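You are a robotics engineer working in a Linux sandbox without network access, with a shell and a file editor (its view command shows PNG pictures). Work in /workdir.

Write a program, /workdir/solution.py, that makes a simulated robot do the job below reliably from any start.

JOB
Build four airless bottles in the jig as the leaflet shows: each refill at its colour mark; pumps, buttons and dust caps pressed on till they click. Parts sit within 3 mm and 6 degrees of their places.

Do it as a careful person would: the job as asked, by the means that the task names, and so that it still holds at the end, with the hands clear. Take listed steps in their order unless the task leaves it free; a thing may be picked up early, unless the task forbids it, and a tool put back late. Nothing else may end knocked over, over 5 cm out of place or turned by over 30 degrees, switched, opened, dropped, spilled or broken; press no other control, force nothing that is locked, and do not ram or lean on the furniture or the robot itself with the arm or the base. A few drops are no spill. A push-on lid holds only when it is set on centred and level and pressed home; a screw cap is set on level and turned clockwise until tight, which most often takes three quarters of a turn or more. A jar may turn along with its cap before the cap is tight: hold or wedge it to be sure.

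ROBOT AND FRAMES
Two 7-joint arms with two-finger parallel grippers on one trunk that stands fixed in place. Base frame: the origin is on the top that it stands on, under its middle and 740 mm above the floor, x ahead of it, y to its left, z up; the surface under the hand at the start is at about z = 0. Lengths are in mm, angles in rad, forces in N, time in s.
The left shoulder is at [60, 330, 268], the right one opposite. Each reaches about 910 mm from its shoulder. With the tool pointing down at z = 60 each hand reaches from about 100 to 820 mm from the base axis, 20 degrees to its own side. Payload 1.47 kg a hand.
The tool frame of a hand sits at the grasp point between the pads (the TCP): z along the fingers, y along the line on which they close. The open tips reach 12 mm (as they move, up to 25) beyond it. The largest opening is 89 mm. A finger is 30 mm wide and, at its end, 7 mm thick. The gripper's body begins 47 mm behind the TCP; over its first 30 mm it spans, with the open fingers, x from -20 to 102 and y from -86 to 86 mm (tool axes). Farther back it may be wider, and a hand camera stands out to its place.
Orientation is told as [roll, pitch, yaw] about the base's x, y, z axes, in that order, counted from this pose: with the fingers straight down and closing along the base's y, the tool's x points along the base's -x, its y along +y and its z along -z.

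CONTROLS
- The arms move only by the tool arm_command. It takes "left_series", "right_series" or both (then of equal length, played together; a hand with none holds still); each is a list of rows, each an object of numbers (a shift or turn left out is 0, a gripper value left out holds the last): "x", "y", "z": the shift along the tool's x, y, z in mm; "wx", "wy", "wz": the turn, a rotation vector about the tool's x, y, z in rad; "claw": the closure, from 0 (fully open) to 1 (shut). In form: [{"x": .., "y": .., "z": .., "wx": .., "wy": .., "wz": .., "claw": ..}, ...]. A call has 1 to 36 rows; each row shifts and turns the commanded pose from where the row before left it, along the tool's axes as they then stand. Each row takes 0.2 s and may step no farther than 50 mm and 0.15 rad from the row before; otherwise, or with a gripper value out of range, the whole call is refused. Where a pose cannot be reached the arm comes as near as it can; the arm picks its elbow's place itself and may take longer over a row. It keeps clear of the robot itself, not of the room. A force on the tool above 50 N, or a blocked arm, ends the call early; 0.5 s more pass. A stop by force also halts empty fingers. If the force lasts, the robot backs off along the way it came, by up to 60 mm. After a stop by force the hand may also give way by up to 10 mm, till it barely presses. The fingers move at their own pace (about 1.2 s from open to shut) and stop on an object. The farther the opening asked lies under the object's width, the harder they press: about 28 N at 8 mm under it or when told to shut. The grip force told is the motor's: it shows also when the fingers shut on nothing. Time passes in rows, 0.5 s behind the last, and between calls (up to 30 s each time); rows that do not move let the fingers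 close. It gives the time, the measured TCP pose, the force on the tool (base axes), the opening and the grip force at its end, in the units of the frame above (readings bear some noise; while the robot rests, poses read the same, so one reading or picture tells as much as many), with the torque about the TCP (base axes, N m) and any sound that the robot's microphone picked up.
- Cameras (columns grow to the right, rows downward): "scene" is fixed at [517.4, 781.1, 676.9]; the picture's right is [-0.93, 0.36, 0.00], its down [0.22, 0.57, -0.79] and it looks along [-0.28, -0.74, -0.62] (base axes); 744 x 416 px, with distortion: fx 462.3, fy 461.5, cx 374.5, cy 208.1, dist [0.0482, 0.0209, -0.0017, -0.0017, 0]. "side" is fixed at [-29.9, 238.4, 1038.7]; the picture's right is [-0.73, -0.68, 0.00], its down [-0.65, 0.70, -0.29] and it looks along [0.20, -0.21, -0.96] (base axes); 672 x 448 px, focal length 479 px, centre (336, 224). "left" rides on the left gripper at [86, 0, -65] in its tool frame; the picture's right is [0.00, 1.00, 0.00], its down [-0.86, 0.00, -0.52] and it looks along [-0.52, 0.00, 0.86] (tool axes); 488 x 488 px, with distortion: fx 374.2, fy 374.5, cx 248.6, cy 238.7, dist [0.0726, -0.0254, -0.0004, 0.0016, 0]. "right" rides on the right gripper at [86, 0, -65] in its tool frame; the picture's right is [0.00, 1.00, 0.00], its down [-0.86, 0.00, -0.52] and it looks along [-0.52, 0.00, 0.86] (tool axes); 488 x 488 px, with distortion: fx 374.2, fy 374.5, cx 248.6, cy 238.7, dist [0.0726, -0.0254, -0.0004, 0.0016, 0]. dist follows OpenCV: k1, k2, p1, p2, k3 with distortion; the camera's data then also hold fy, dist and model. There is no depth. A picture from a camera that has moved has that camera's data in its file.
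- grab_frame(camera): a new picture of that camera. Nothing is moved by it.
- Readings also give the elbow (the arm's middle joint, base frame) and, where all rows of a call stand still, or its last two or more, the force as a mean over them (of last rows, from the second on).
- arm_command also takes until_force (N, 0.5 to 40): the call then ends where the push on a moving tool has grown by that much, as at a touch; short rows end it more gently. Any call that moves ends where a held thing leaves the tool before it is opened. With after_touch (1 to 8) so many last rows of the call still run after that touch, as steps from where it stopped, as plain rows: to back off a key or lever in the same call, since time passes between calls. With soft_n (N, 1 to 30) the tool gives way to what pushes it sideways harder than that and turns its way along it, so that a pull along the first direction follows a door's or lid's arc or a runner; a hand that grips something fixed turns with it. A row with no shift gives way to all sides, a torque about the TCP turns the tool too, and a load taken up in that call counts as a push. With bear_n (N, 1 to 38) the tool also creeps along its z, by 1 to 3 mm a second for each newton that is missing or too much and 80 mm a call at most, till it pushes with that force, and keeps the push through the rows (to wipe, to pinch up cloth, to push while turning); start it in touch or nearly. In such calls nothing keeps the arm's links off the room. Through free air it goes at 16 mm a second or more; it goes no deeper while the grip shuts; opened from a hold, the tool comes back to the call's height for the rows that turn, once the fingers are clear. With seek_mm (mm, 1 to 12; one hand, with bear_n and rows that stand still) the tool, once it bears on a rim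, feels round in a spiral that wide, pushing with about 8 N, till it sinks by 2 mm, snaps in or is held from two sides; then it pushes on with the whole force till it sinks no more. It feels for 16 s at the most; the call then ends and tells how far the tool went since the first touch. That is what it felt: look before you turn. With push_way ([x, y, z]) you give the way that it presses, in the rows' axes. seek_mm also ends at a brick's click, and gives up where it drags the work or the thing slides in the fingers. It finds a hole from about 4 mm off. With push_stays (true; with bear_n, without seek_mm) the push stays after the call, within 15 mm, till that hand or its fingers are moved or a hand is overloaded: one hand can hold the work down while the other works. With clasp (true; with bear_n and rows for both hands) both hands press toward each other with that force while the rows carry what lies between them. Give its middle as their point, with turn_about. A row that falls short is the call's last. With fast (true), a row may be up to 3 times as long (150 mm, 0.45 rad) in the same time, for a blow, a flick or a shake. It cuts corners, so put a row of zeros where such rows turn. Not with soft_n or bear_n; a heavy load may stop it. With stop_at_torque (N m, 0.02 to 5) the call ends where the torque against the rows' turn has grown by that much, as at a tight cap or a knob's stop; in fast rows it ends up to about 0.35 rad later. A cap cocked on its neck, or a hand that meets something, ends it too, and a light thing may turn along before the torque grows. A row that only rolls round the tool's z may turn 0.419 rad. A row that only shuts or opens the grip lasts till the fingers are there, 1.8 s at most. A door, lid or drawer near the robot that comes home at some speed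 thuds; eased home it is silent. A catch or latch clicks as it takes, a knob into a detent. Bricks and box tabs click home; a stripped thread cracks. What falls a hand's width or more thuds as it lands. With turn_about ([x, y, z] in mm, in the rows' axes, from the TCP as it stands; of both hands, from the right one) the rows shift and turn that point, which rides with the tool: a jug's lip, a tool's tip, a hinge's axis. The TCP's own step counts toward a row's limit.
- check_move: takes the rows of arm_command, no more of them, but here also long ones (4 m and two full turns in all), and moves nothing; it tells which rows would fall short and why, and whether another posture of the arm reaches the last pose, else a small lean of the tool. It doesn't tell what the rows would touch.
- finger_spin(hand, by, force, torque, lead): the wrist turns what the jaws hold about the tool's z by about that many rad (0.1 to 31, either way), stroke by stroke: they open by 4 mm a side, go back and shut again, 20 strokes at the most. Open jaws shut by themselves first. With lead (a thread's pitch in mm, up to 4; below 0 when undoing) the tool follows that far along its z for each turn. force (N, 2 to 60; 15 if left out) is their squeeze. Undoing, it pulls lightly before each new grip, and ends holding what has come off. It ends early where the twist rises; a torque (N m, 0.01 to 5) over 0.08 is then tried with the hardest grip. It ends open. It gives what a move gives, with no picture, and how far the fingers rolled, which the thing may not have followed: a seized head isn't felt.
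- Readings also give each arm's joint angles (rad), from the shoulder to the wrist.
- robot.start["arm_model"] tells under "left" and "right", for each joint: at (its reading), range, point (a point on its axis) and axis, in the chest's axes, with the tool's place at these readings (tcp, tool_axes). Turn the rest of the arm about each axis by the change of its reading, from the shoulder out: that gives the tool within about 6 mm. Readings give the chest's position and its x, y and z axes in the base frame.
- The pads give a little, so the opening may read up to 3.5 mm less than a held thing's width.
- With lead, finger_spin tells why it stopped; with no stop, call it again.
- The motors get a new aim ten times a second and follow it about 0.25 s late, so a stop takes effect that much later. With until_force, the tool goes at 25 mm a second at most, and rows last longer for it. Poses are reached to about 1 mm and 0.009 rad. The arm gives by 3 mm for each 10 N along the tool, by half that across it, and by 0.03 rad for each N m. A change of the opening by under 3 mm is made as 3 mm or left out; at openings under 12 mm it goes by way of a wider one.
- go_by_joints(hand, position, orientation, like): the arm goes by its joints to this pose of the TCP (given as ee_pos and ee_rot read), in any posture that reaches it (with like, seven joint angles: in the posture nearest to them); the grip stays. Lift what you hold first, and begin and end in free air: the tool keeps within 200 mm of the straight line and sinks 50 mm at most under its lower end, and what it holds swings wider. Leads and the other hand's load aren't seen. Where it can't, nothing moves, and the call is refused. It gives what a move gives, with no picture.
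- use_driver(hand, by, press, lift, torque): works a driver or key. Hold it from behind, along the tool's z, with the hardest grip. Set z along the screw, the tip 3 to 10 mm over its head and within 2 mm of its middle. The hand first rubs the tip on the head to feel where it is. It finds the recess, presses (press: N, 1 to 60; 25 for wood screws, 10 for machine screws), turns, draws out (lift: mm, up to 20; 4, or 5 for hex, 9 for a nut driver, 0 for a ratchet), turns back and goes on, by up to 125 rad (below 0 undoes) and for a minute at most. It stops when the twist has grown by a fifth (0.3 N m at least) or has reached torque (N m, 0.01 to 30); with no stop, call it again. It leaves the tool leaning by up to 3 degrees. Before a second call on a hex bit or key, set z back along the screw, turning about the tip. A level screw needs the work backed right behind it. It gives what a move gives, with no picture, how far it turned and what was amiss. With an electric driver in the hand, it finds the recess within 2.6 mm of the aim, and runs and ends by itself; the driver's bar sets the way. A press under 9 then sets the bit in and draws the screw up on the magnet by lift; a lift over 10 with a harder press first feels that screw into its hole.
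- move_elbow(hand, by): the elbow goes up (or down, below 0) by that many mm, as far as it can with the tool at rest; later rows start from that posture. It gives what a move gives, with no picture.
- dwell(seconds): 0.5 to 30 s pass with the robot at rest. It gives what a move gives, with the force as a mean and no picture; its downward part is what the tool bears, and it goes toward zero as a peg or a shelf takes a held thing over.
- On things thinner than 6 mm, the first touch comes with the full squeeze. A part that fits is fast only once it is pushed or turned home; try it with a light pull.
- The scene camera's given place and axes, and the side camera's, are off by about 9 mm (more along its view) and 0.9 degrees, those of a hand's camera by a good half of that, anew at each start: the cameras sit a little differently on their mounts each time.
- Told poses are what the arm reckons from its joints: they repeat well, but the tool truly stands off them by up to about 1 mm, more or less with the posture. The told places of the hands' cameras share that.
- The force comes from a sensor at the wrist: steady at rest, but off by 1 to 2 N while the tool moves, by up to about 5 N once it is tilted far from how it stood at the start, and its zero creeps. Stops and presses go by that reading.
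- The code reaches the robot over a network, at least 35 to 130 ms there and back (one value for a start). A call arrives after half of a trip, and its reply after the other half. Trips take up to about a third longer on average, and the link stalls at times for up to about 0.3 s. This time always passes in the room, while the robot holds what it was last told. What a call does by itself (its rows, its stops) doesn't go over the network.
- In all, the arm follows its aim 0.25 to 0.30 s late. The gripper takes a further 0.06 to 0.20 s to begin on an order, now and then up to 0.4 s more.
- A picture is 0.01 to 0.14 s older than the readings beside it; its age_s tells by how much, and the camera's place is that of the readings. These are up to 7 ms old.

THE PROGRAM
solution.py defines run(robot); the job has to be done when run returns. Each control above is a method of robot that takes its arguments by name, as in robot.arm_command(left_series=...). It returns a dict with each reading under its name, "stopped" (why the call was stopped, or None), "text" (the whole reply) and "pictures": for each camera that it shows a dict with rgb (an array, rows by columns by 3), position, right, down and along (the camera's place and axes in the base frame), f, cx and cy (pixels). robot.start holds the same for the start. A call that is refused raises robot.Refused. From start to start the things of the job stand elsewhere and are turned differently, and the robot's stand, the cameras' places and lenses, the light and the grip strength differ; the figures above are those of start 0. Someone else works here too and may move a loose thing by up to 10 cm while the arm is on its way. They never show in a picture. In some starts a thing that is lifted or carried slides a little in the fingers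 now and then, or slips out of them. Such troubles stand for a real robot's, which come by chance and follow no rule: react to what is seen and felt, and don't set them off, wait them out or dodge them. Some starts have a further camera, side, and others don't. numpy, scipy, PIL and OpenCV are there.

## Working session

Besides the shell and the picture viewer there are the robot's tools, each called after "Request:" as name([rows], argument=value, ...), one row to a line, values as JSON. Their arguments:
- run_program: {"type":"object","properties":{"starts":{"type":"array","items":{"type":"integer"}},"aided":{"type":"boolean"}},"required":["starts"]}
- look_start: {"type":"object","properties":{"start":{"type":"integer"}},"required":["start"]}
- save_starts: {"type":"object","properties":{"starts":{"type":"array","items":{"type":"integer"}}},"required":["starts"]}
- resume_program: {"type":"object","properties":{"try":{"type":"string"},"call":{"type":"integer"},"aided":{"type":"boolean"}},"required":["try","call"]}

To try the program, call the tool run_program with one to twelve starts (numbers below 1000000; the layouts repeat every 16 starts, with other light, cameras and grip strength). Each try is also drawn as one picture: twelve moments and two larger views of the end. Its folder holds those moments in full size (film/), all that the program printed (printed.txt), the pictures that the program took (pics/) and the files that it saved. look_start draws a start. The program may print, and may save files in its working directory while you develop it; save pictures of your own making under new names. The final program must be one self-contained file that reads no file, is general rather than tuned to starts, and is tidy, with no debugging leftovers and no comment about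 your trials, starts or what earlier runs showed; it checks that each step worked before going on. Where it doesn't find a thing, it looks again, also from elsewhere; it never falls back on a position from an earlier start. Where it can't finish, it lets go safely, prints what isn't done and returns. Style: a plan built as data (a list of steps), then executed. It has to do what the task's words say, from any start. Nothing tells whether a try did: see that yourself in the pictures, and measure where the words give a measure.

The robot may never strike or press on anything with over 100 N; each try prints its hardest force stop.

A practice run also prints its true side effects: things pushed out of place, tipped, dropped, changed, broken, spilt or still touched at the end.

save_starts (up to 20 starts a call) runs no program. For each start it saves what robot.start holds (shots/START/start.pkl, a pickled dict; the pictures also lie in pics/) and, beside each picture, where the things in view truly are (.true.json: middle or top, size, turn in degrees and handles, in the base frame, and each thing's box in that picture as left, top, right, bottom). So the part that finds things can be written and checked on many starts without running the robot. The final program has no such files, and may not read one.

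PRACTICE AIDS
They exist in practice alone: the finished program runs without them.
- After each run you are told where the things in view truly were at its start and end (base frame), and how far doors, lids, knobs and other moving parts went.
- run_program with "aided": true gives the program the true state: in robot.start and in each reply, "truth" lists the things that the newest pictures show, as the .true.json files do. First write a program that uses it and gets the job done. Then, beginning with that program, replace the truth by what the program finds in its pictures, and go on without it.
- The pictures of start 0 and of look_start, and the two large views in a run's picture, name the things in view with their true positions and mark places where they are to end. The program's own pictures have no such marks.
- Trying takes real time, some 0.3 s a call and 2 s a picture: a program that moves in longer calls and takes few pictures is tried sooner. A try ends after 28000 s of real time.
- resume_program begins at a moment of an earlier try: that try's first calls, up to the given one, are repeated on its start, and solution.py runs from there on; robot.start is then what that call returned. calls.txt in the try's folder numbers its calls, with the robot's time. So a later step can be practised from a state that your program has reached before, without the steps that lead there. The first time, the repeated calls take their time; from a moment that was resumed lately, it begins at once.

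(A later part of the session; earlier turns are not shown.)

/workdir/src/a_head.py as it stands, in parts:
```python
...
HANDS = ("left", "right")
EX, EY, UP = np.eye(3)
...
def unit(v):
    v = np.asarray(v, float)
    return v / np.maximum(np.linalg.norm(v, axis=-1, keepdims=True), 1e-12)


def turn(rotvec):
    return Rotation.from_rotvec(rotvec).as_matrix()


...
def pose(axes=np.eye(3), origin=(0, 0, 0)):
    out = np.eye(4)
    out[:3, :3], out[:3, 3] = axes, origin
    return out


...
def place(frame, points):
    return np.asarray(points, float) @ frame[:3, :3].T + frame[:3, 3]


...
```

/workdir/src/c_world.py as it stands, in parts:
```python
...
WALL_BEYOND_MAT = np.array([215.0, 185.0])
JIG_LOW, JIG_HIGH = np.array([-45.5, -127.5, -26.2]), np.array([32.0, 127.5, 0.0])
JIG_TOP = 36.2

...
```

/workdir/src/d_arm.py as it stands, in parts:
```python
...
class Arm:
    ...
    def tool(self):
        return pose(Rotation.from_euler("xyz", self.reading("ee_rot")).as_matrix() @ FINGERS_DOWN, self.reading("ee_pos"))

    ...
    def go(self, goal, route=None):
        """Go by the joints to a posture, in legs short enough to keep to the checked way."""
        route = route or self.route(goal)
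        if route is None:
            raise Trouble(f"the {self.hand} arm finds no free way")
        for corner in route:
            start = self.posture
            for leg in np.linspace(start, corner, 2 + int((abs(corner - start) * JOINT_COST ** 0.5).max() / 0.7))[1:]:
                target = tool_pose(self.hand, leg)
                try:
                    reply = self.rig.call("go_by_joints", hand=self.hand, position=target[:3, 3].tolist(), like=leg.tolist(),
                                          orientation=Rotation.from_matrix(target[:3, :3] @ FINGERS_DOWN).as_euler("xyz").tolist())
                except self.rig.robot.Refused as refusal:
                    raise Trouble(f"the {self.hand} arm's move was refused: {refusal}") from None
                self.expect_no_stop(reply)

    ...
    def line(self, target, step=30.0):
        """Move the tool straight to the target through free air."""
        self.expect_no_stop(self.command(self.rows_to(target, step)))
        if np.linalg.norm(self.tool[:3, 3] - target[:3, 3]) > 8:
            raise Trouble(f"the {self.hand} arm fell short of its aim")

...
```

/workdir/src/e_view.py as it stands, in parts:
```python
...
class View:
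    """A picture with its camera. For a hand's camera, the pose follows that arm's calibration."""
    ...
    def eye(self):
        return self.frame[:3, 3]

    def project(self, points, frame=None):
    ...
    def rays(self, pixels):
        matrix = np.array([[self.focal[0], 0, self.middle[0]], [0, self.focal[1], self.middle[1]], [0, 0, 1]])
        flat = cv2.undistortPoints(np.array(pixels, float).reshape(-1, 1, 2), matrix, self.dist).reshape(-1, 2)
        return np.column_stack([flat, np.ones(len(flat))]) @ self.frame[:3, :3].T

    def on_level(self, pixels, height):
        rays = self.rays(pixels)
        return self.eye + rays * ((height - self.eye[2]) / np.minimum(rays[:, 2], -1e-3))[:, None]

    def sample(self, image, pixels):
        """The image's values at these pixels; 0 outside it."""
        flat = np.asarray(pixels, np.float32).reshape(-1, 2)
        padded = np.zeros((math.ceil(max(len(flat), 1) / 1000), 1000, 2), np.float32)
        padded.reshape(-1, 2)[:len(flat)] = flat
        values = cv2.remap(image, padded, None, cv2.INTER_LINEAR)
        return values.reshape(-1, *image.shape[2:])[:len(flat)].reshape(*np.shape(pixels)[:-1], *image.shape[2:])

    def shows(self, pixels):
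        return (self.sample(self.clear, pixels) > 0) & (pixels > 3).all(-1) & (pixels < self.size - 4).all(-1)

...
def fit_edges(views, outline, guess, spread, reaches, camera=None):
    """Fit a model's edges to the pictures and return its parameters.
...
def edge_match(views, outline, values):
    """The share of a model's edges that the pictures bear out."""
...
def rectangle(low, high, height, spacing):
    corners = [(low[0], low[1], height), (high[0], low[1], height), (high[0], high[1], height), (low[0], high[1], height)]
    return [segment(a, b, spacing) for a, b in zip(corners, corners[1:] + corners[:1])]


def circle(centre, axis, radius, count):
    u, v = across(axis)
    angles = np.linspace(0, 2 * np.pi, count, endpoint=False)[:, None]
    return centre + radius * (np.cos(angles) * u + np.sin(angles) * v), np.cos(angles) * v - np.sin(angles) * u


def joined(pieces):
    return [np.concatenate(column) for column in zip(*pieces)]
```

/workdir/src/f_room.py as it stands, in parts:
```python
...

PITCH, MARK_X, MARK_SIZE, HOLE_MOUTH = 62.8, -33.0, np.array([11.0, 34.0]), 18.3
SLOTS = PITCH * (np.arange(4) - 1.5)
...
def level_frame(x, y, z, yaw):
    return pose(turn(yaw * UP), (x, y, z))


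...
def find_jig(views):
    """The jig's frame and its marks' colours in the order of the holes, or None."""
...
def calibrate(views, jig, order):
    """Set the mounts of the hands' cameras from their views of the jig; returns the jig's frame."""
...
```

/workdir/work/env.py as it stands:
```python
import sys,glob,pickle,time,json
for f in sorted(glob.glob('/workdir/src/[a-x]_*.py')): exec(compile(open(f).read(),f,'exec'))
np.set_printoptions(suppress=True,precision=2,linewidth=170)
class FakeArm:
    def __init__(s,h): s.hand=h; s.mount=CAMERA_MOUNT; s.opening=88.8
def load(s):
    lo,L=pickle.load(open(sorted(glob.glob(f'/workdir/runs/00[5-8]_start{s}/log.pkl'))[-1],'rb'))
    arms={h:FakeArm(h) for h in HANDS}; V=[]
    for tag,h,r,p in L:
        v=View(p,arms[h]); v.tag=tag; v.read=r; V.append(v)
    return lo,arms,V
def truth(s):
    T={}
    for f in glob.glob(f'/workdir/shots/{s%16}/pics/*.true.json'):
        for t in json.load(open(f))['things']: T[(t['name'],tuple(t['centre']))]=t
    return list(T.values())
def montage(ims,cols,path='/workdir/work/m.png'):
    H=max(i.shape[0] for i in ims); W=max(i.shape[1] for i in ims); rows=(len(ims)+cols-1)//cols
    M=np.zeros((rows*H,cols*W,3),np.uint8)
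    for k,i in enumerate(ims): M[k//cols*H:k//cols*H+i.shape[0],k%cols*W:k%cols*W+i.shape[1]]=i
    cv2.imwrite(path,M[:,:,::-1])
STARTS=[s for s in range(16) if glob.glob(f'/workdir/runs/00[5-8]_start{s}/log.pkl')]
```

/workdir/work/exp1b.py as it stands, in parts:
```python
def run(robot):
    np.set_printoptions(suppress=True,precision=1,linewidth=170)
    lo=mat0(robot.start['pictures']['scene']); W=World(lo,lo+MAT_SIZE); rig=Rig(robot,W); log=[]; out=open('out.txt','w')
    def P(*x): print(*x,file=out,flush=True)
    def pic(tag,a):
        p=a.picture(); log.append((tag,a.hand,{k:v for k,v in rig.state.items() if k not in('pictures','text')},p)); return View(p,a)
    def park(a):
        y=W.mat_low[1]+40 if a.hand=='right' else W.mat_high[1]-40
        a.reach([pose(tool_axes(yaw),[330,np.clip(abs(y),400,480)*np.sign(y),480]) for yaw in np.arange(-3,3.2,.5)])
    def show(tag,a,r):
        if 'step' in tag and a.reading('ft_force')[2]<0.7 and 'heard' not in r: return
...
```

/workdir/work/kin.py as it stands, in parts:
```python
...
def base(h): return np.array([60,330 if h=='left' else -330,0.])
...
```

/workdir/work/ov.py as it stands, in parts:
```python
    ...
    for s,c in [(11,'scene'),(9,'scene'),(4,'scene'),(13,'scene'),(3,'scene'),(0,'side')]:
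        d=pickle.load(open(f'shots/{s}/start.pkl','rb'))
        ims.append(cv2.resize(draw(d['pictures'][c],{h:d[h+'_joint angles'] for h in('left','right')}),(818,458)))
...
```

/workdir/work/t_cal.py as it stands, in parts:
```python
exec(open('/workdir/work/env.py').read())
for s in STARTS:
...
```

```bash
cd /workdir && tail -n +13 runs/012_start4/out.txt | cut -c1-330 | sed 's/ stop  \[\]//'
```

```text
grip tcp [380.6 164.2  39.7] tip 15.0 F [0.1 0.3 0.6] w 32.8 T [-1. -1.  0.]
pump touch tcp [290.7 212.7 120.7] tip 96.0 F [-0.3  0.3  0.9] w 32.8 stop stopped in row 13 (left hand): the force on the to [] T [-2.  1. -1.]
pump step tcp [290.2 213.2 120.8] tip 96.1 F [ 0.4 -0.3  2.8] w 32.8 T [-3.  1.  0.]
pump step tcp [290.6 212.9 120.7] tip 96.0 F [-0.4  0.3  4.9] w 32.8 T [-3.  2. -1.]
pump step tcp [290.9 212.4 120.5] tip 95.8 F [-0.2  0.5  7. ] w 32.8 T [ 5.  4. -1.]
pump step tcp [291.6 212.8 120.5] tip 95.8 F [-0.7  0.4  8.7] w 32.8 T [-1.  9.  0.]
pump step tcp [291.7 212.  120.2] tip 95.5 F [-0.5  1.  10.6] w 32.8 T [ 2. 11. -1.]
pump step tcp [291.4 212.8 119.4] tip 94.7 F [-2.1  0.8 11.7] w 32.8 stop  ['heard: snap'] T [ 1.  9. -1.]
pump step tcp [291.5 212.4 119.3] tip 94.6 F [-2.4  2.4 13.8] w 32.8 T [14. 12.  0.]
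pump step tcp [291.5 212.4 119.3] tip 94.6 F [-2.2  2.6 13.9] w 32.8 T [12. 13. -1.]
pump step tcp [291.6 212.4 119.3] tip 94.6 F [-2.9  2.6 17.7] w 32.8 T [17. 13.  0.]
pump step tcp [291.9 212.3 119.2] tip 94.5 F [-3.1  3.4 20. ] w 32.8 T [17. 21.  0.]
pump step tcp [292.6 212.1 119.2] tip 94.5 F [-4.   4.  22.4] w 32.8 T [20. 17. -2.]
pump step tcp [292.6 212.  119.2] tip 94.5 F [-4.3  3.7 22.3] w 32.8 T [21. 14. -1.]
pump step tcp [293.2 211.8 119.2] tip 94.5 F [-4.9  4.  26.7] w 32.8 T [20. 16. -1.]
back tcp [289.7 213.3 123. ] tip 98.3 F [ 0.9 -0.1 -0.7] w 32.8 T [-4. -4. -1.]
open tcp [289.8 213.3 123.1] tip 99.8 F [ 0.1 -0.2  0.2] w 48.7 T [ 3.  2. -1.]
[('outer shell', [290.0, 213.0, 53.0], 0, [16.0, 90.0]), ('serum refill', [290.0, 213.0, 60.0], 0, [20.0, 100.0]), ('airless pump', [290.0, 213.0, 108.0], 0, [90.0, 126.0])]
grip tcp [ 284.1 -115.1   40.4] tip 15.5 F [ 0.2 -0.3  0.4] w 22.9 T [ 3.  3. -1.]
button touch tcp [290.1 211.8 150.4] tip 125.5 F [0.1 0.3 1.1] w 22.9 stop stopped in row 10 (left hand): the force on the to [] T [-1.  5. -1.]
button step tcp [289.5 212.6 150. ] tip 125.1 F [0.2 0.1 2.7] w 22.9 T [2. 4. 0.]
button step tcp [289.9 212.4 149.9] tip 125.0 F [-0.3  0.5  4.8] w 22.9 T [-2.  2. -1.]
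button step tcp [290.4 211.8 150. ] tip 125.1 F [-0.6  0.6  7.1] w 22.9 T [ 3.  6. -1.]
button step tcp [290.1 211.4 149.9] tip 125.0 F [-0.4  1.   8.3] w 22.9 T [1. 4. 0.]
button step tcp [291.1 211.4 149.8] tip 124.9 F [-0.9  0.4 10.2] w 22.9 T [ 2.  5. -1.]
button step tcp [291.1 211.5 149.8] tip 124.9 F [-0.9  0.5 10.1] w 22.9 T [ 4.  6. -1.]
button step tcp [290.8 211.3 149.7] tip 124.8 F [-0.7  1.  11.8] w 22.9 T [-1.  6.  0.]
button step tcp [290.8 211.2 148.8] tip 123.9 F [-1.3  2.1 13.5] w 22.9 stop  ['heard: snap'] T [10. 10. -1.]
button step tcp [291.4 211.2 148.8] tip 123.9 F [-2.   2.6 16.7] w 22.9 T [15. 15.  0.]
button step tcp [291.7 211.1 148.8] tip 123.9 F [-2.5  3.  19.2] w 22.9 T [15. 20. -1.]
button step tcp [291.8 211.  148.8] tip 123.9 F [-2.4  3.  18.9] w 22.9 T [14. 17.  0.]
button step tcp [292.1 211.1 148.8] tip 123.9 F [-3.   2.8 22.4] w 22.9 T [17. 23. -1.]
button step tcp [293.1 210.9 148.9] tip 124.0 F [-3.6  3.  24.6] w 22.9 T [22. 20.  0.]
button step tcp [293.2 210.5 148.9] tip 124.0 F [-3.   3.6 26. ] w 22.9 T [24. 19. -1.]
back tcp [289.3 212.5 150.7] tip 125.8 F [ 0.2  0.1 -0.3] w 22.9 T [-3.  2. -2.]
open tcp [289.3 212.5 151. ] tip 126.7 F [0.2 0.  0.1] w 38.9 T [ 0.  4. -1.]
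[('outer shell', [290.0, 214.0, 53.0], 0, [16.0, 90.0]), ('serum refill', [290.0, 214.0, 60.0], 0, [20.0, 100.0]), ('airless pump', [290.0, 214.0, 108.0], 0, [90.0, 126.0]), ('push button', [290.0, 214.0, 128.0], 0, [119.0, 136.0])]
grip tcp [ 363.  -227.7   50.7] tip 26.0 F [0.3 0.  0. ] w 32.3 T [ 0.  6. -1.]
cap touch tcp [290.2 212.8 156. ] tip 131.3 F [0.1 0.1 0.5] w 32.3 stop stopped in row 17 (left hand): the force on the to [] T [-2.  4.  0.]
cap step tcp [290.3 212.7 156. ] tip 131.3 F [0.  0.1 2.5] w 32.3 T [-1. 11. -1.]
cap step tcp [290.1 213.1 155.9] tip 131.2 F [-0.3 -0.1  4.5] w 32.3 T [-3. 11.  0.]
cap step tcp [290.4 212.4 155.9] tip 131.2 F [-0.6  0.5  6.2] w 32.3 T [ 0. 13.  0.]
cap step tcp [291.  212.5 156. ] tip 131.3 F [-1.   0.2  8.2] w 32.3 T [ 3. 17.  0.]
cap step tcp [291.  211.9 156.1] tip 131.4 F [-0.8  1.1 10. ] w 32.3 T [ 9. 21. -1.]
cap step tcp [291.5 211.8 156.1] tip 131.4 F [-1.5  0.9 11.8] w 32.3 T [10. 22.  0.]
cap step tcp [291.9 211.9 155.9] tip 131.2 F [-1.7  1.2 14. ] w 32.3 T [10. 25. -1.]
cap step tcp [292.  211.6 155.9] tip 131.2 F [-2.   1.8 16. ] w 32.3 T [13. 26. -1.]
cap step tcp [292.  211.6 155.8] tip 131.1 F [-2.   1.5 16.1] w 32.3 T [14. 25.  0.]
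cap step tcp [292.3 211.4 155.5] tip 130.8 F [-2.4  1.6 19.4] w 32.3 T [19. 21. -2.]
cap step tcp [292.3 211.4 155.3] tip 130.6 F [-2.4  1.4 19.5] w 32.3 T [15. 23. -1.]
cap step tcp [291.1 212.3 148.6] tip 123.9 F [-0.7  0.6  9.9] w 32.3 T [-5. -4. -1.]
cap step tcp [291.8 212.1 148.5] tip 123.8 F [-0.5 -0.1 11.4] w 32.3 T [-2. -4.  0.]
cap step tcp [292.  211.8 148.6] tip 123.9 F [-0.2  0.5 12.1] w 32.3 T [ 0. -5. -2.]
cap step tcp [292.1 211.9 148.5] tip 123.8 F [-0.4  0.7 14. ] w 32.3 T [ 0. -3. -1.]
cap step tcp [292.7 211.8 148.4] tip 123.7 F [-1.2  0.7 16.4] w 32.3 T [5. 0. 0.]
cap step tcp [292.9 211.8 148.4] tip 123.7 F [-1.9  0.7 18.2] w 32.3 T [ 7. -1. -1.]
cap step tcp [293.  211.8 148.3] tip 123.6 F [-2.   1.1 20.3] w 32.3 T [ 6. 11.  0.]
cap step tcp [293.2 211.2 147.8] tip 123.1 F [-2.2  2.4 21.6] w 32.3 stop  ['heard: snap'] T [25. -1.  0.]
cap step tcp [293.7 211.4 147.9] tip 123.2 F [-2.9  2.5 23.2] w 32.3 T [20.  8.  0.]
cap step tcp [293.4 211.4 147.8] tip 123.1 F [-2.5  2.6 24.9] w 32.3 T [22.  4.  0.]
cap step tcp [293.7 211.1 147.7] tip 123.0 F [-3.6  3.7 27.4] w 32.3 T [31.  9. -1.]
back tcp [289.9 212.4 149.7] tip 125.0 F [ 1.8 -0.7 -1.2] w 32.3 T [ -5. -14.  -1.]
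open tcp [289.6 212.6 150.1] tip 126.7 F [ 0.1 -0.1 -0.1] w 48.3 T [ 2.  2. -1.]
[('outer shell', [290.0, 213.0, 53.0], 0, [16.0, 90.0]), ('serum refill', [290.0, 213.0, 60.0], 0, [20.0, 100.0]), ('dust cap', [290.0, 213.0, 125.0], 0, [108.0, 141.0]), ('airless pump', [290.0, 213.0, 108.0], 0, [90.0, 126.0]), ('push button', [290.0, 213.0, 128.0], 0, [119.0, 136.0])]
```

```bash
cd /workdir
python3 - <<'E'
exec(open('work/env.py').read())
lo,L=pickle.load(open('runs/012_start4/log.pkl','rb'))
D={t:(h,r,p) for t,h,r,p in L}
ims=[]
for t in ['shell_done_side','refill_done_side','pump_hover_side','pump_done_side','button_done_side','cap_done_side']:
    im=D[t][2]['rgb'][90:330,180:320]; ims.append(cv2.resize((255*(im/255.)**0.7).astype(np.uint8),None,fx=1.8,fy=1.8,interpolation=cv2.INTER_CUBIC))
ims2=[]
for t in ['shell_hover','refill_hover','pump_hover','button_hover','cap_hover','cap_done']:
    im=D[t][2]['rgb'][140:440,160:335]; ims.append(cv2.resize((255*(im/255.)**0.7).astype(np.uint8),None,fx=1.44,fy=1.44,interpolation=cv2.INTER_CUBIC))
montage(ims,6)
E
```

```text
(no output)
```

View /workdir/work/m.png

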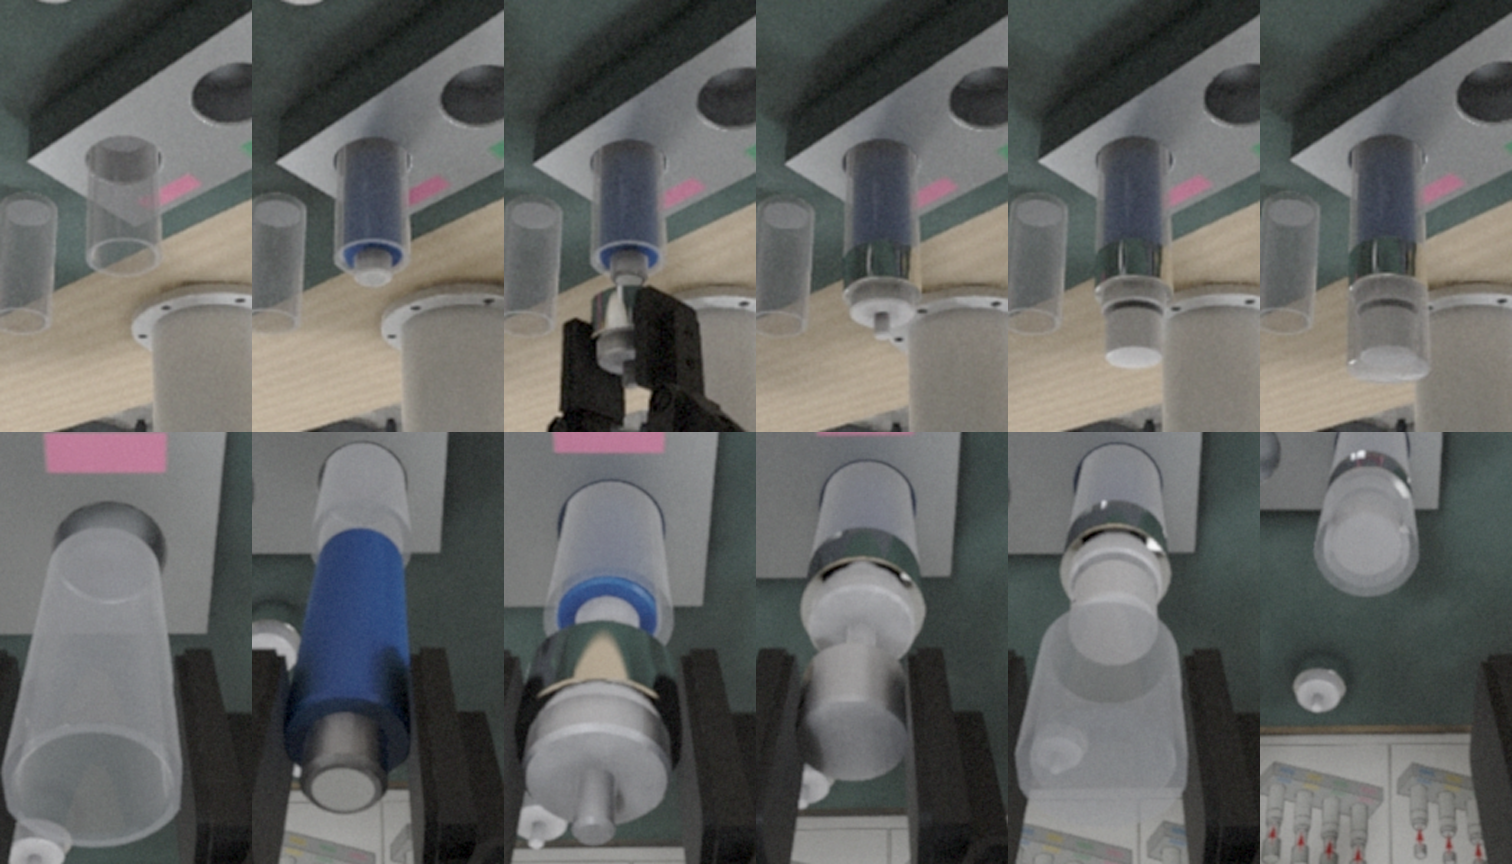

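```bash
cd /workdir && cat > work/j2.py <<'E'
exec(open('/workdir/work/env.py').read())
# joint fit of jig dims with free top height, per start, using upright truth refills for scale check
def model(d):
    pitch,mx,mw,ml,x0,x1,hy,r=d
    sl=pitch*(np.arange(4)-1.5)
    P=[]
    for a,b,n in (((x0,-hy),(x1,-hy),9),((x1,-hy),(x1,hy),30),((x1,hy),(x0,hy),9),((x0,hy),(x0,-hy),30)):
        P.append((np.linspace([*a,0],[*b,0],n+2)[1:-1],np.tile(unit(np.r_[np.subtract(b,a),0]),(n,1))))
    for y in sl:
        c=[(mx-mw/2,y-ml/2),(mx+mw/2,y-ml/2),(mx+mw/2,y+ml/2),(mx-mw/2,y+ml/2)]
        for k,(a,b) in enumerate(zip(c,c[1:]+c[:1])):
            n=(3,9)[k%2]; P.append((np.linspace([*a,0],[*b,0],n+2)[1:-1],np.tile(unit(np.r_[np.subtract(b,a),0]),(n,1))))
        P.append(circle(np.array([0,y,0]),UP,r,24))
    return joined(P)
R=[]
for s in STARTS:
    lo,arms,V=load(s); r=find_jig(V)
    if r is None: continue
    J=calibrate(V,*r); base={h:a.mount.copy() for h,a in arms.items()}
    def camera(v,x):
        e=x[4+6*HANDS.index(v.arm.hand):][:6]; return v.tool@base[v.arm.hand]@pose(turn(e[3:]/100),e[:3])
    def ol(v,x):
        F=J@level_frame(*x[:3],x[3]/100); p,t=model(x[16:]); return place(F,p),t@F[:3,:3].T,np.ones(len(p))
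    x=fit_edges(V,ol,np.r_[np.zeros(16),62.8,-33,11,34,-45.5,32,127.5,18.3],[5,5,0,2]+2*[5,5,5,1,1,1]+[2]*8,(2,1.2,1,.8,.8,.8),camera)
    R.append(x[16:]); print(s,(J[:3,3]+x[:3]),x[16:],x[4:16])
print(np.mean(R,0),np.std(R,0))
E
python3 work/j2.py
```

```text
0 [289.85 119.67  36.2 ] [ 62.23 -32.97  10.76  33.56 -45.36  31.56 126.72  17.84] [ 0.42 -0.11  1.57 -0.06 -0.14 -0.04 -0.22 -0.03  1.65 -0.05  0.1   0.05]
1 [289.81 -79.47  36.2 ] [ 62.12 -33.06  10.69  33.28 -45.64  31.65 126.63  17.75] [ 1.05  0.54  1.85  0.15 -0.38  0.07 -0.09 -1.6   1.95 -0.59  0.03  0.14]
2 [289.18  20.33  36.2 ] [ 62.08 -32.78  10.89  33.43 -45.1   31.92 126.67  17.88] [ 0.32 -0.45  2.58 -0.24 -0.15 -0.02 -1.44  0.51  2.28  0.17  0.5   0.16]
3 [289.27 119.73  36.2 ] [ 62.15 -33.01  10.68  33.44 -45.42  31.69 126.59  17.76] [ 0.5  -0.07  1.84 -0.05 -0.17 -0.07  0.46 -0.55  1.8  -0.25 -0.15  0.01]
4 [290.11 120.33  36.2 ] [ 62.14 -32.94  10.69  33.28 -45.39  31.73 126.58  17.82] [-1.21 -0.31  1.8  -0.14  0.4   0.1   0.28 -0.    1.93 -0.03 -0.1  -0.08]
5 [289.75 119.59  36.2 ] [ 62.29 -33.09  10.79  33.38 -45.45  31.65 126.76  17.95] [-0.24 -0.2   1.39 -0.11  0.1  -0.04 -0.1  -0.29  1.76 -0.15  0.04 -0.  ]
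6 [290.12 -81.38  36.2 ] [ 62.18 -33.    10.5   33.4  -45.63  31.91 126.79  17.75] [ 0.2  -0.25  1.05 -0.1  -0.06 -0.09 -0.94  0.37  1.53  0.08  0.33 -0.01]
7 [289.71  20.19  36.2 ] [ 62.36 -33.04  10.76  33.36 -45.47  31.61 126.82  17.97] [ 1.03 -0.36  1.75 -0.15 -0.34  0.09  0.72 -0.35  1.35 -0.16 -0.27  0.02]
8 [239.75  70.18  36.2 ] [ 62.18 -32.98  10.92  33.5  -45.28  31.41 126.46  18.07] [ 1.01 -0.84  2.69 -0.31 -0.29  0.12  0.02  0.37  1.74  0.11 -0.01  0.2 ]
9 [289.33 119.96  36.2 ] [ 62.35 -33.12  10.83  33.99 -45.45  31.23 126.91  17.95] [ 0.12 -0.29  1.05 -0.14 -0.02  0.01 -0.75  0.99  0.97  0.29  0.26  0.08]
10 [289.84  19.59  36.2 ] [ 62.39 -32.92  10.78  33.45 -45.37  31.72 126.95  17.97] [ 0.19 -0.16  1.37 -0.08 -0.06 -0.02 -0.27 -0.07  0.67 -0.03  0.11  0.02]
12 [289.15  19.36  36.2 ] [ 62.17 -33.    10.72  33.29 -45.43  31.66 126.61  17.9 ] [ 0.92  0.32  1.87  0.05 -0.32  0.08  0.12 -0.7   1.75 -0.26 -0.04  0.06]
13 [239.64 169.14  36.2 ] [ 62.11 -32.96  10.76  33.53 -45.37  31.68 126.48  17.87] [ 0.63  1.44  1.23  0.5  -0.25 -0.14 -0.9  -0.45  2.15 -0.2   0.34 -0.1 ]
15 [240.04 -29.14  36.2 ] [ 62.22 -33.11  10.85  33.56 -45.45  31.51 126.65  18.05] [ 0.6  -0.09  2.   -0.05 -0.21 -0.02  0.48 -1.5   1.72 -0.57 -0.17  0.01]
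[ 62.21 -33.    10.76  33.46 -45.42  31.64 126.69  17.9 ] [0.1  0.08 0.1  0.17 0.13 0.17 0.14 0.1 ]
```

```bash
cd /workdir && python3 - <<'E'
exec(open('work/env.py').read())
ims=[]
for s in (5,):
    lo,arms,V=load(s)
    ims+=[cv2.resize((255*(v.rgb/255.)**0.7).astype(np.uint8),None,fx=.8,fy=.8,interpolation=cv2.INTER_AREA) for v in V if v.tag=='survey']
ims.append(cv2.resize(cv2.imread('shots/5/pics/000_scene.png')[:,:390,::-1],None,fx=.93,fy=.93))
montage(ims,4)
E
```

```text
(no output)
```

View /workdir/work/m.png

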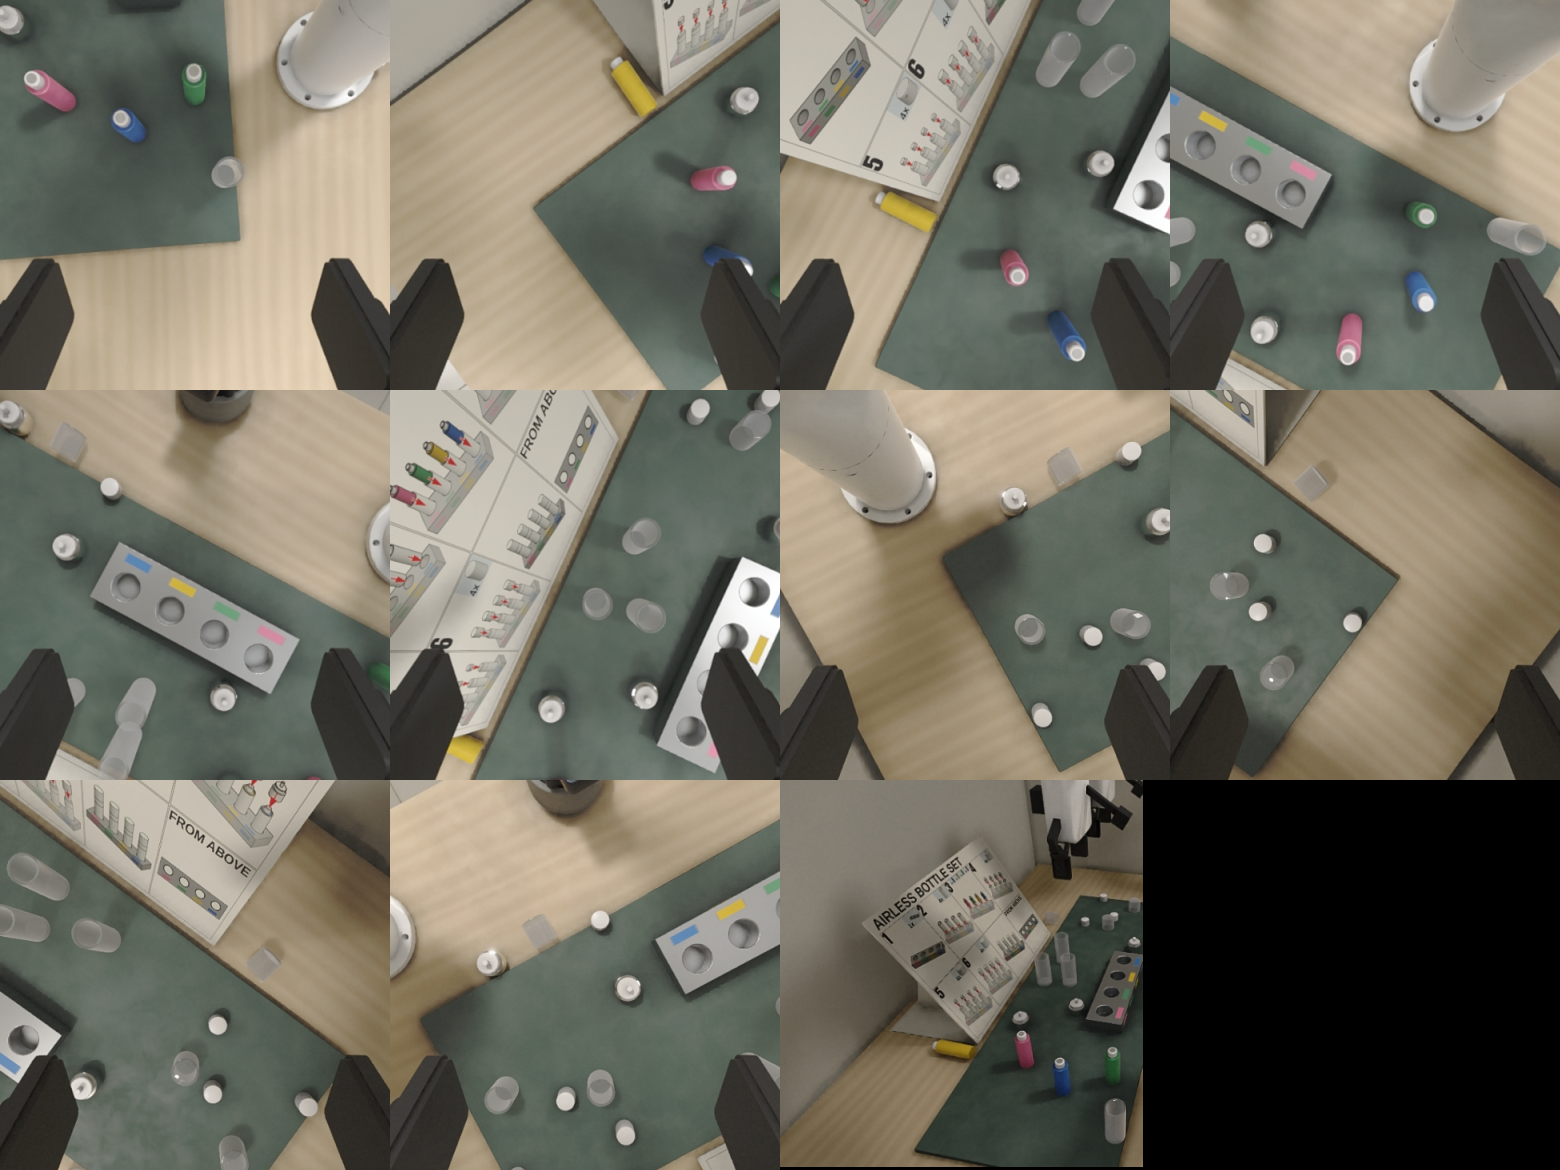

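```bash
cd /workdir && python3 - <<'E'
s=open('src/f_room.py').read()
s=s.replace("62.8, -33.0, np.array([11.0, 34.0]), 18.3","62.0, -32.9, np.array([10.7, 33.4]), 17.85")
open('src/f_room.py','w').write(s)
s=open('src/c_world.py').read()
s=s.replace("np.array([-45.5, -127.5, -26.2]), np.array([32.0, 127.5, 0.0])","np.array([-45.3, -126.3, -26.0]), np.array([31.5, 126.3, 0.0])").replace("JIG_TOP = 36.2","JIG_TOP = 36.0")
open('src/c_world.py','w').write(s)
exec(open('work/env.py').read())
ims=[]
for s in (0,2,5,6,9,12):
    st=pickle.load(open(f'shots/{s}/start.pkl','rb'))
    p=st['pictures']['scene']; print(s,np.round(p['position']),list(st['pictures']))
    ims.append((255*(p['rgb']/255.)**0.6).astype(np.uint8))
montage(ims,2)
E
```

```text
0 [517. 781. 677.] ['scene', 'right', 'left', 'side']
2 [173. 706. 796.] ['scene', 'right', 'left', 'side']
5 [102. 880. 663.] ['scene', 'right', 'left', 'side']
6 [335. 587. 780.] ['scene', 'right', 'left', 'side']
9 [ 441. 1173.  838.] ['scene', 'right', 'left', 'side']
12 [110. 823. 574.] ['scene', 'right', 'left', 'side']
```

View /workdir/work/m.png

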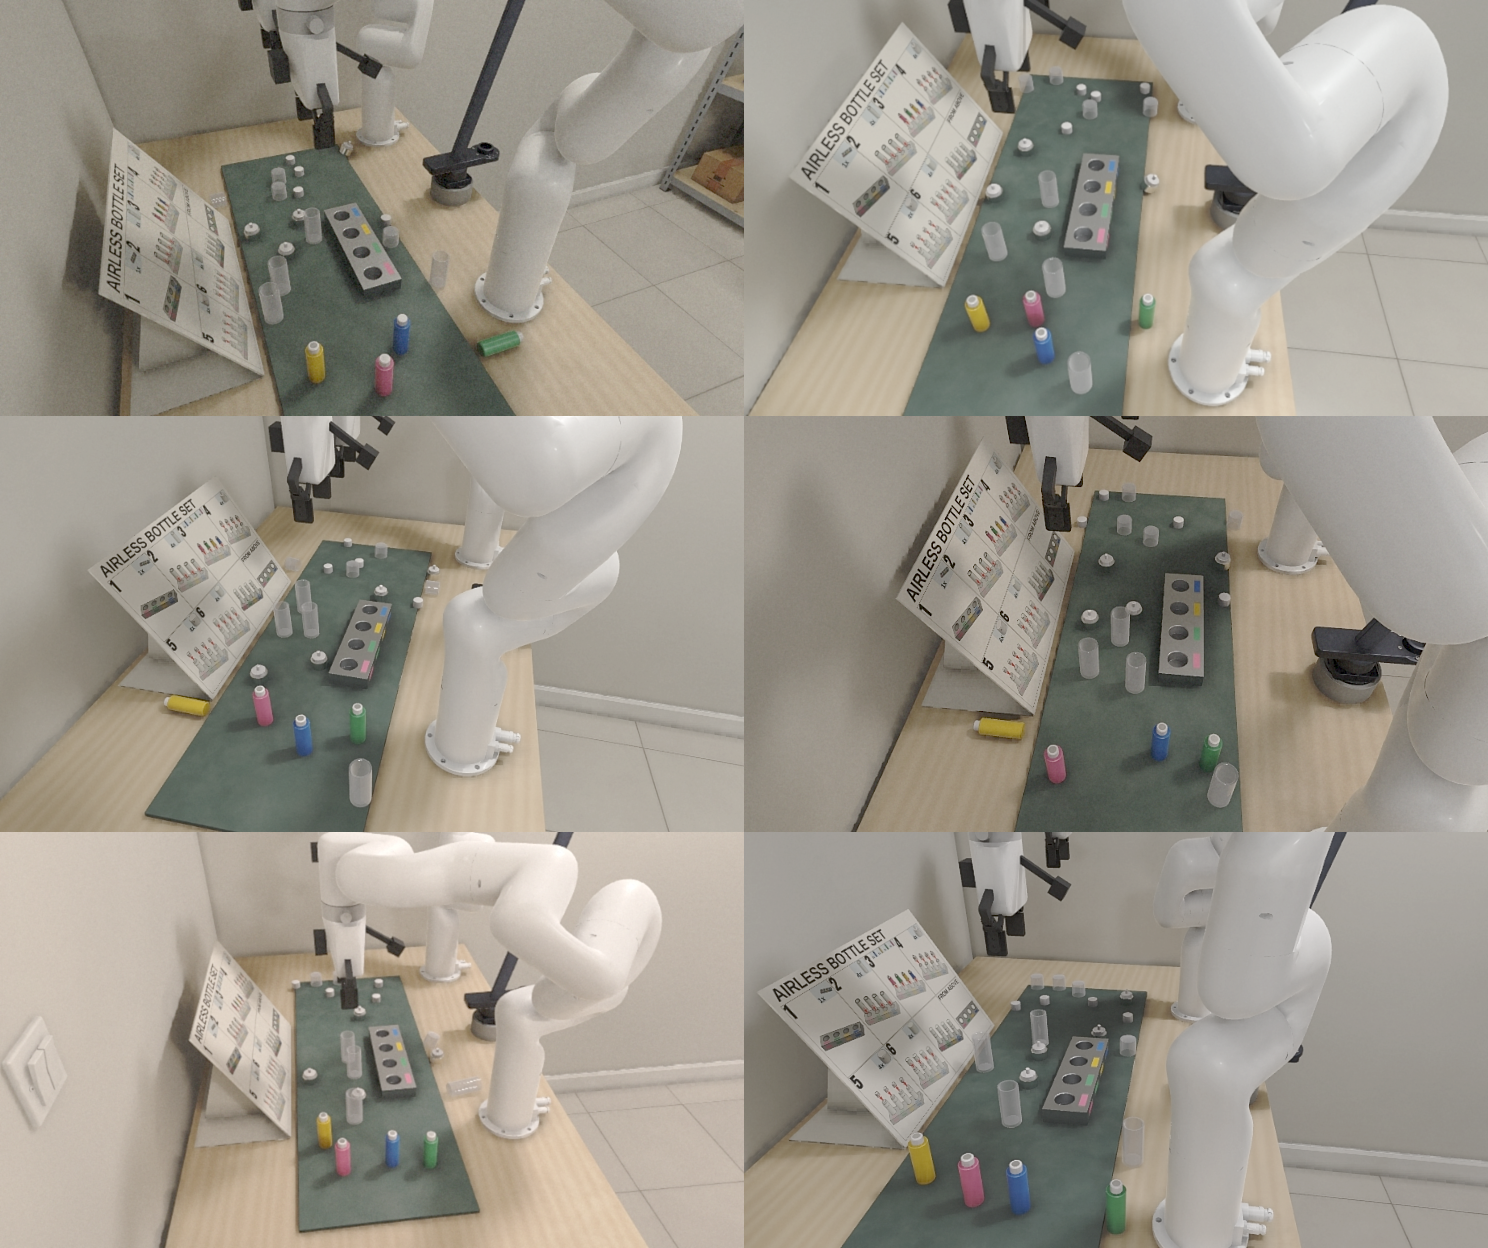

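```bash
cd /workdir && python3 - <<'E'
exec(open('work/env.py').read())
lo,arms,V=load(5); J=calibrate(V,*find_jig(V)); S=[v for v in V if v.tag=='survey']
def tri(obs):
    A=0;b=0
    for v,px in obs:
        d=unit(v.rays([px])[0]); M=np.eye(3)-np.outer(d,d); A=A+M; b=b+M@v.eye
    return np.linalg.solve(A,b)
L=tri([(S[1],(344,119)),(S[2],(200,249))]); R=tri([(S[7],(120,91)),(S[8],(269,205))]); print(J[:3,3],L,R)
sc=View(pickle.load(open('shots/5/start.pkl','rb'))['pictures']['scene'])
print(sc.project(L),sc.project(R))
for px,y in (((89,155),L[1]),((221,62),R[1]),((210,283),L[1])):
    d=sc.rays([px])[0]; print(sc.eye+d*(y-sc.eye[1])/d[1])
print(sc.on_level([(119,271)],0))
for v,px in ((S[1],(335,0)),(S[2],(0,194))):
    d=v.rays([px])[0]; print(v.eye+d*(L[1]-v.eye[1])/d[1])
def mat_ol(v,x):
    P=[]
    c=[(x[0],x[1]),(x[2],x[1]),(x[2],x[3]),(x[0],x[3])]
    for k,(a,b) in enumerate(zip(c,c[1:]+c[:1])):
        n=(20,50)[k%2]; t=unit(np.r_[np.subtract(b,a),0]); out=np.cross(t,UP)
        P.append((np.linspace([*a,x[4]],[*b,x[4]],n+2)[1:-1],np.tile(t,(n,1)),np.full(n,float((v.eye-[*a,0])@out<-5))))
    return joined(P)
for s in STARTS:
    lo,arms,V=load(s); r=find_jig(V)
    if r is None: continue
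    J=calibrate(V,*r); j=J[:2,3]
    x=fit_edges(V,mat_ol,[*(j-[95,440]),*(j+[225,440]),10],[20,20,20,20,2],(14,8,4,2,1.5))
    print(s,J[:3,3],x[:2]-j,x[2:4]-j,x[4].round(2),'mat0 err',lo-x[:2],round(edge_match(V,mat_ol,x),2))
E
```

```text
[289.75 119.55  36.  ] [521.48 327.21   0.43] [525.65 -90.37   6.28]
[215.32 289.09] [289.23 169.93]
[672.16 327.21 272.7 ]
[654.57 -90.37 276.07]
[528.9  327.21  15.23]
[[725.17 318.05   0.  ]]
[584.59 327.21 118.88]
[609.99 327.21 202.18]
0 [289.96 119.64  36.  ] [-101.31 -439.52] [222.59 439.91] 8.68 mat0 err [11.35 -6.13] 0.79
1 [289.76 -79.53  36.  ] [-101.64 -439.22] [222.14 439.34] 7.71 mat0 err [  3.88 -15.24] 0.75
2 [289.33  20.36  36.  ] [-101.29 -438.65] [223.15 439.59] 8.52 mat0 err [17.96 12.29] 0.71
3 [289.32 119.71  36.  ] [-101.28 -439.39] [223.18 440.3 ] 8.83 mat0 err [17.96  5.68] 0.73
4 [290.16 120.31  36.  ] [-101.79 -440.  ] [226.77 440.01] 6.62 mat0 err [-4.36 -8.31] 0.73
5 [289.75 119.55  36.  ] [-101.45 -439.31] [223.03 440.59] 8.66 mat0 err [  3.69 -20.24] 0.78
6 [290.14 -81.42  36.  ] [-101.51 -439.87] [222.3  439.35] 7.6 mat0 err [-4.63  9.29] 0.76
7 [289.9  20.2  36. ] [-101.16 -439.36] [222.44 439.49] 8.77 mat0 err [ 9.26 13.17] 0.64
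8 [239.9   70.19  36.  ] [-101.12 -440.24] [222.84 439.56] 9.69 mat0 err [13.22 10.06] 0.72
9 [289.17 120.43  36.  ] [-101.64 -441.38] [222.68 439.86] 8.4 mat0 err [ -7.53 -17.05] 0.74
10 [289.91  19.24  36.  ] [-101.62 -440.27] [223.02 440.77] 8.08 mat0 err [ 5.71 25.03] 0.72
11 [289.96  20.46  36.  ] [-101.38 -439.9 ] [222.29 440.37] 8.73 mat0 err [-4.58 25.44] 0.74
12 [289.25  19.47  36.  ] [-101.39 -438.75] [222.25 439.41] 8.31 mat0 err [ 2.14 31.29] 0.76
13 [239.64 169.12  36.  ] [-101.89 -440.08] [222.39 440.27] 8.1 mat0 err [-13.75 -11.04] 0.78
15 [239.97 -29.01  36.  ] [-101.81 -439.4 ] [222.78 439.83] 7.69 mat0 err [ 3.84 30.41] 0.72
```

```bash
cd /workdir
python3 - <<'E'
exec(open('work/env.py').read())
ims=[]
for s in (13,8,1):
    lo,arms,V=load(s); J=calibrate(V,*find_jig(V)); j=J[:3,3]
    X,Y=np.meshgrid(np.arange(560,-340,-2.),np.arange(760,-760,-2.),indexing='ij'); P=np.stack([X+j[0],Y+j[1],0*X],-1)
    best=np.full(X.shape,1e9); out=np.zeros(X.shape+(3,),np.uint8)
    for v in V:
        if v.tag!='survey': continue
        px=v.project(P); ok=v.shows(px); d=np.linalg.norm(P-v.eye,axis=-1); m=ok&(d<best); out[m]=v.sample(v.rgb,px)[m]; best[m]=d[m]
    for g in range(-700,701,100): cv2.line(out,((760-g)//2,0),((760-g)//2,12),(255,0,0),1)
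    for g in range(-300,501,100): cv2.line(out,(0,(560-g)//2),(12,(560-g)//2),(255,0,0),1)
    cv2.rectangle(out,((760-655)//2,(560-440)//2),((760+655)//2,449),(255,255,0),1)
    ims.append(out); print(s,j)
montage(ims,2)
E
```

```text
13 [239.64 169.12  36.  ]
8 [239.9   70.19  36.  ]
1 [289.76 -79.53  36.  ]
```

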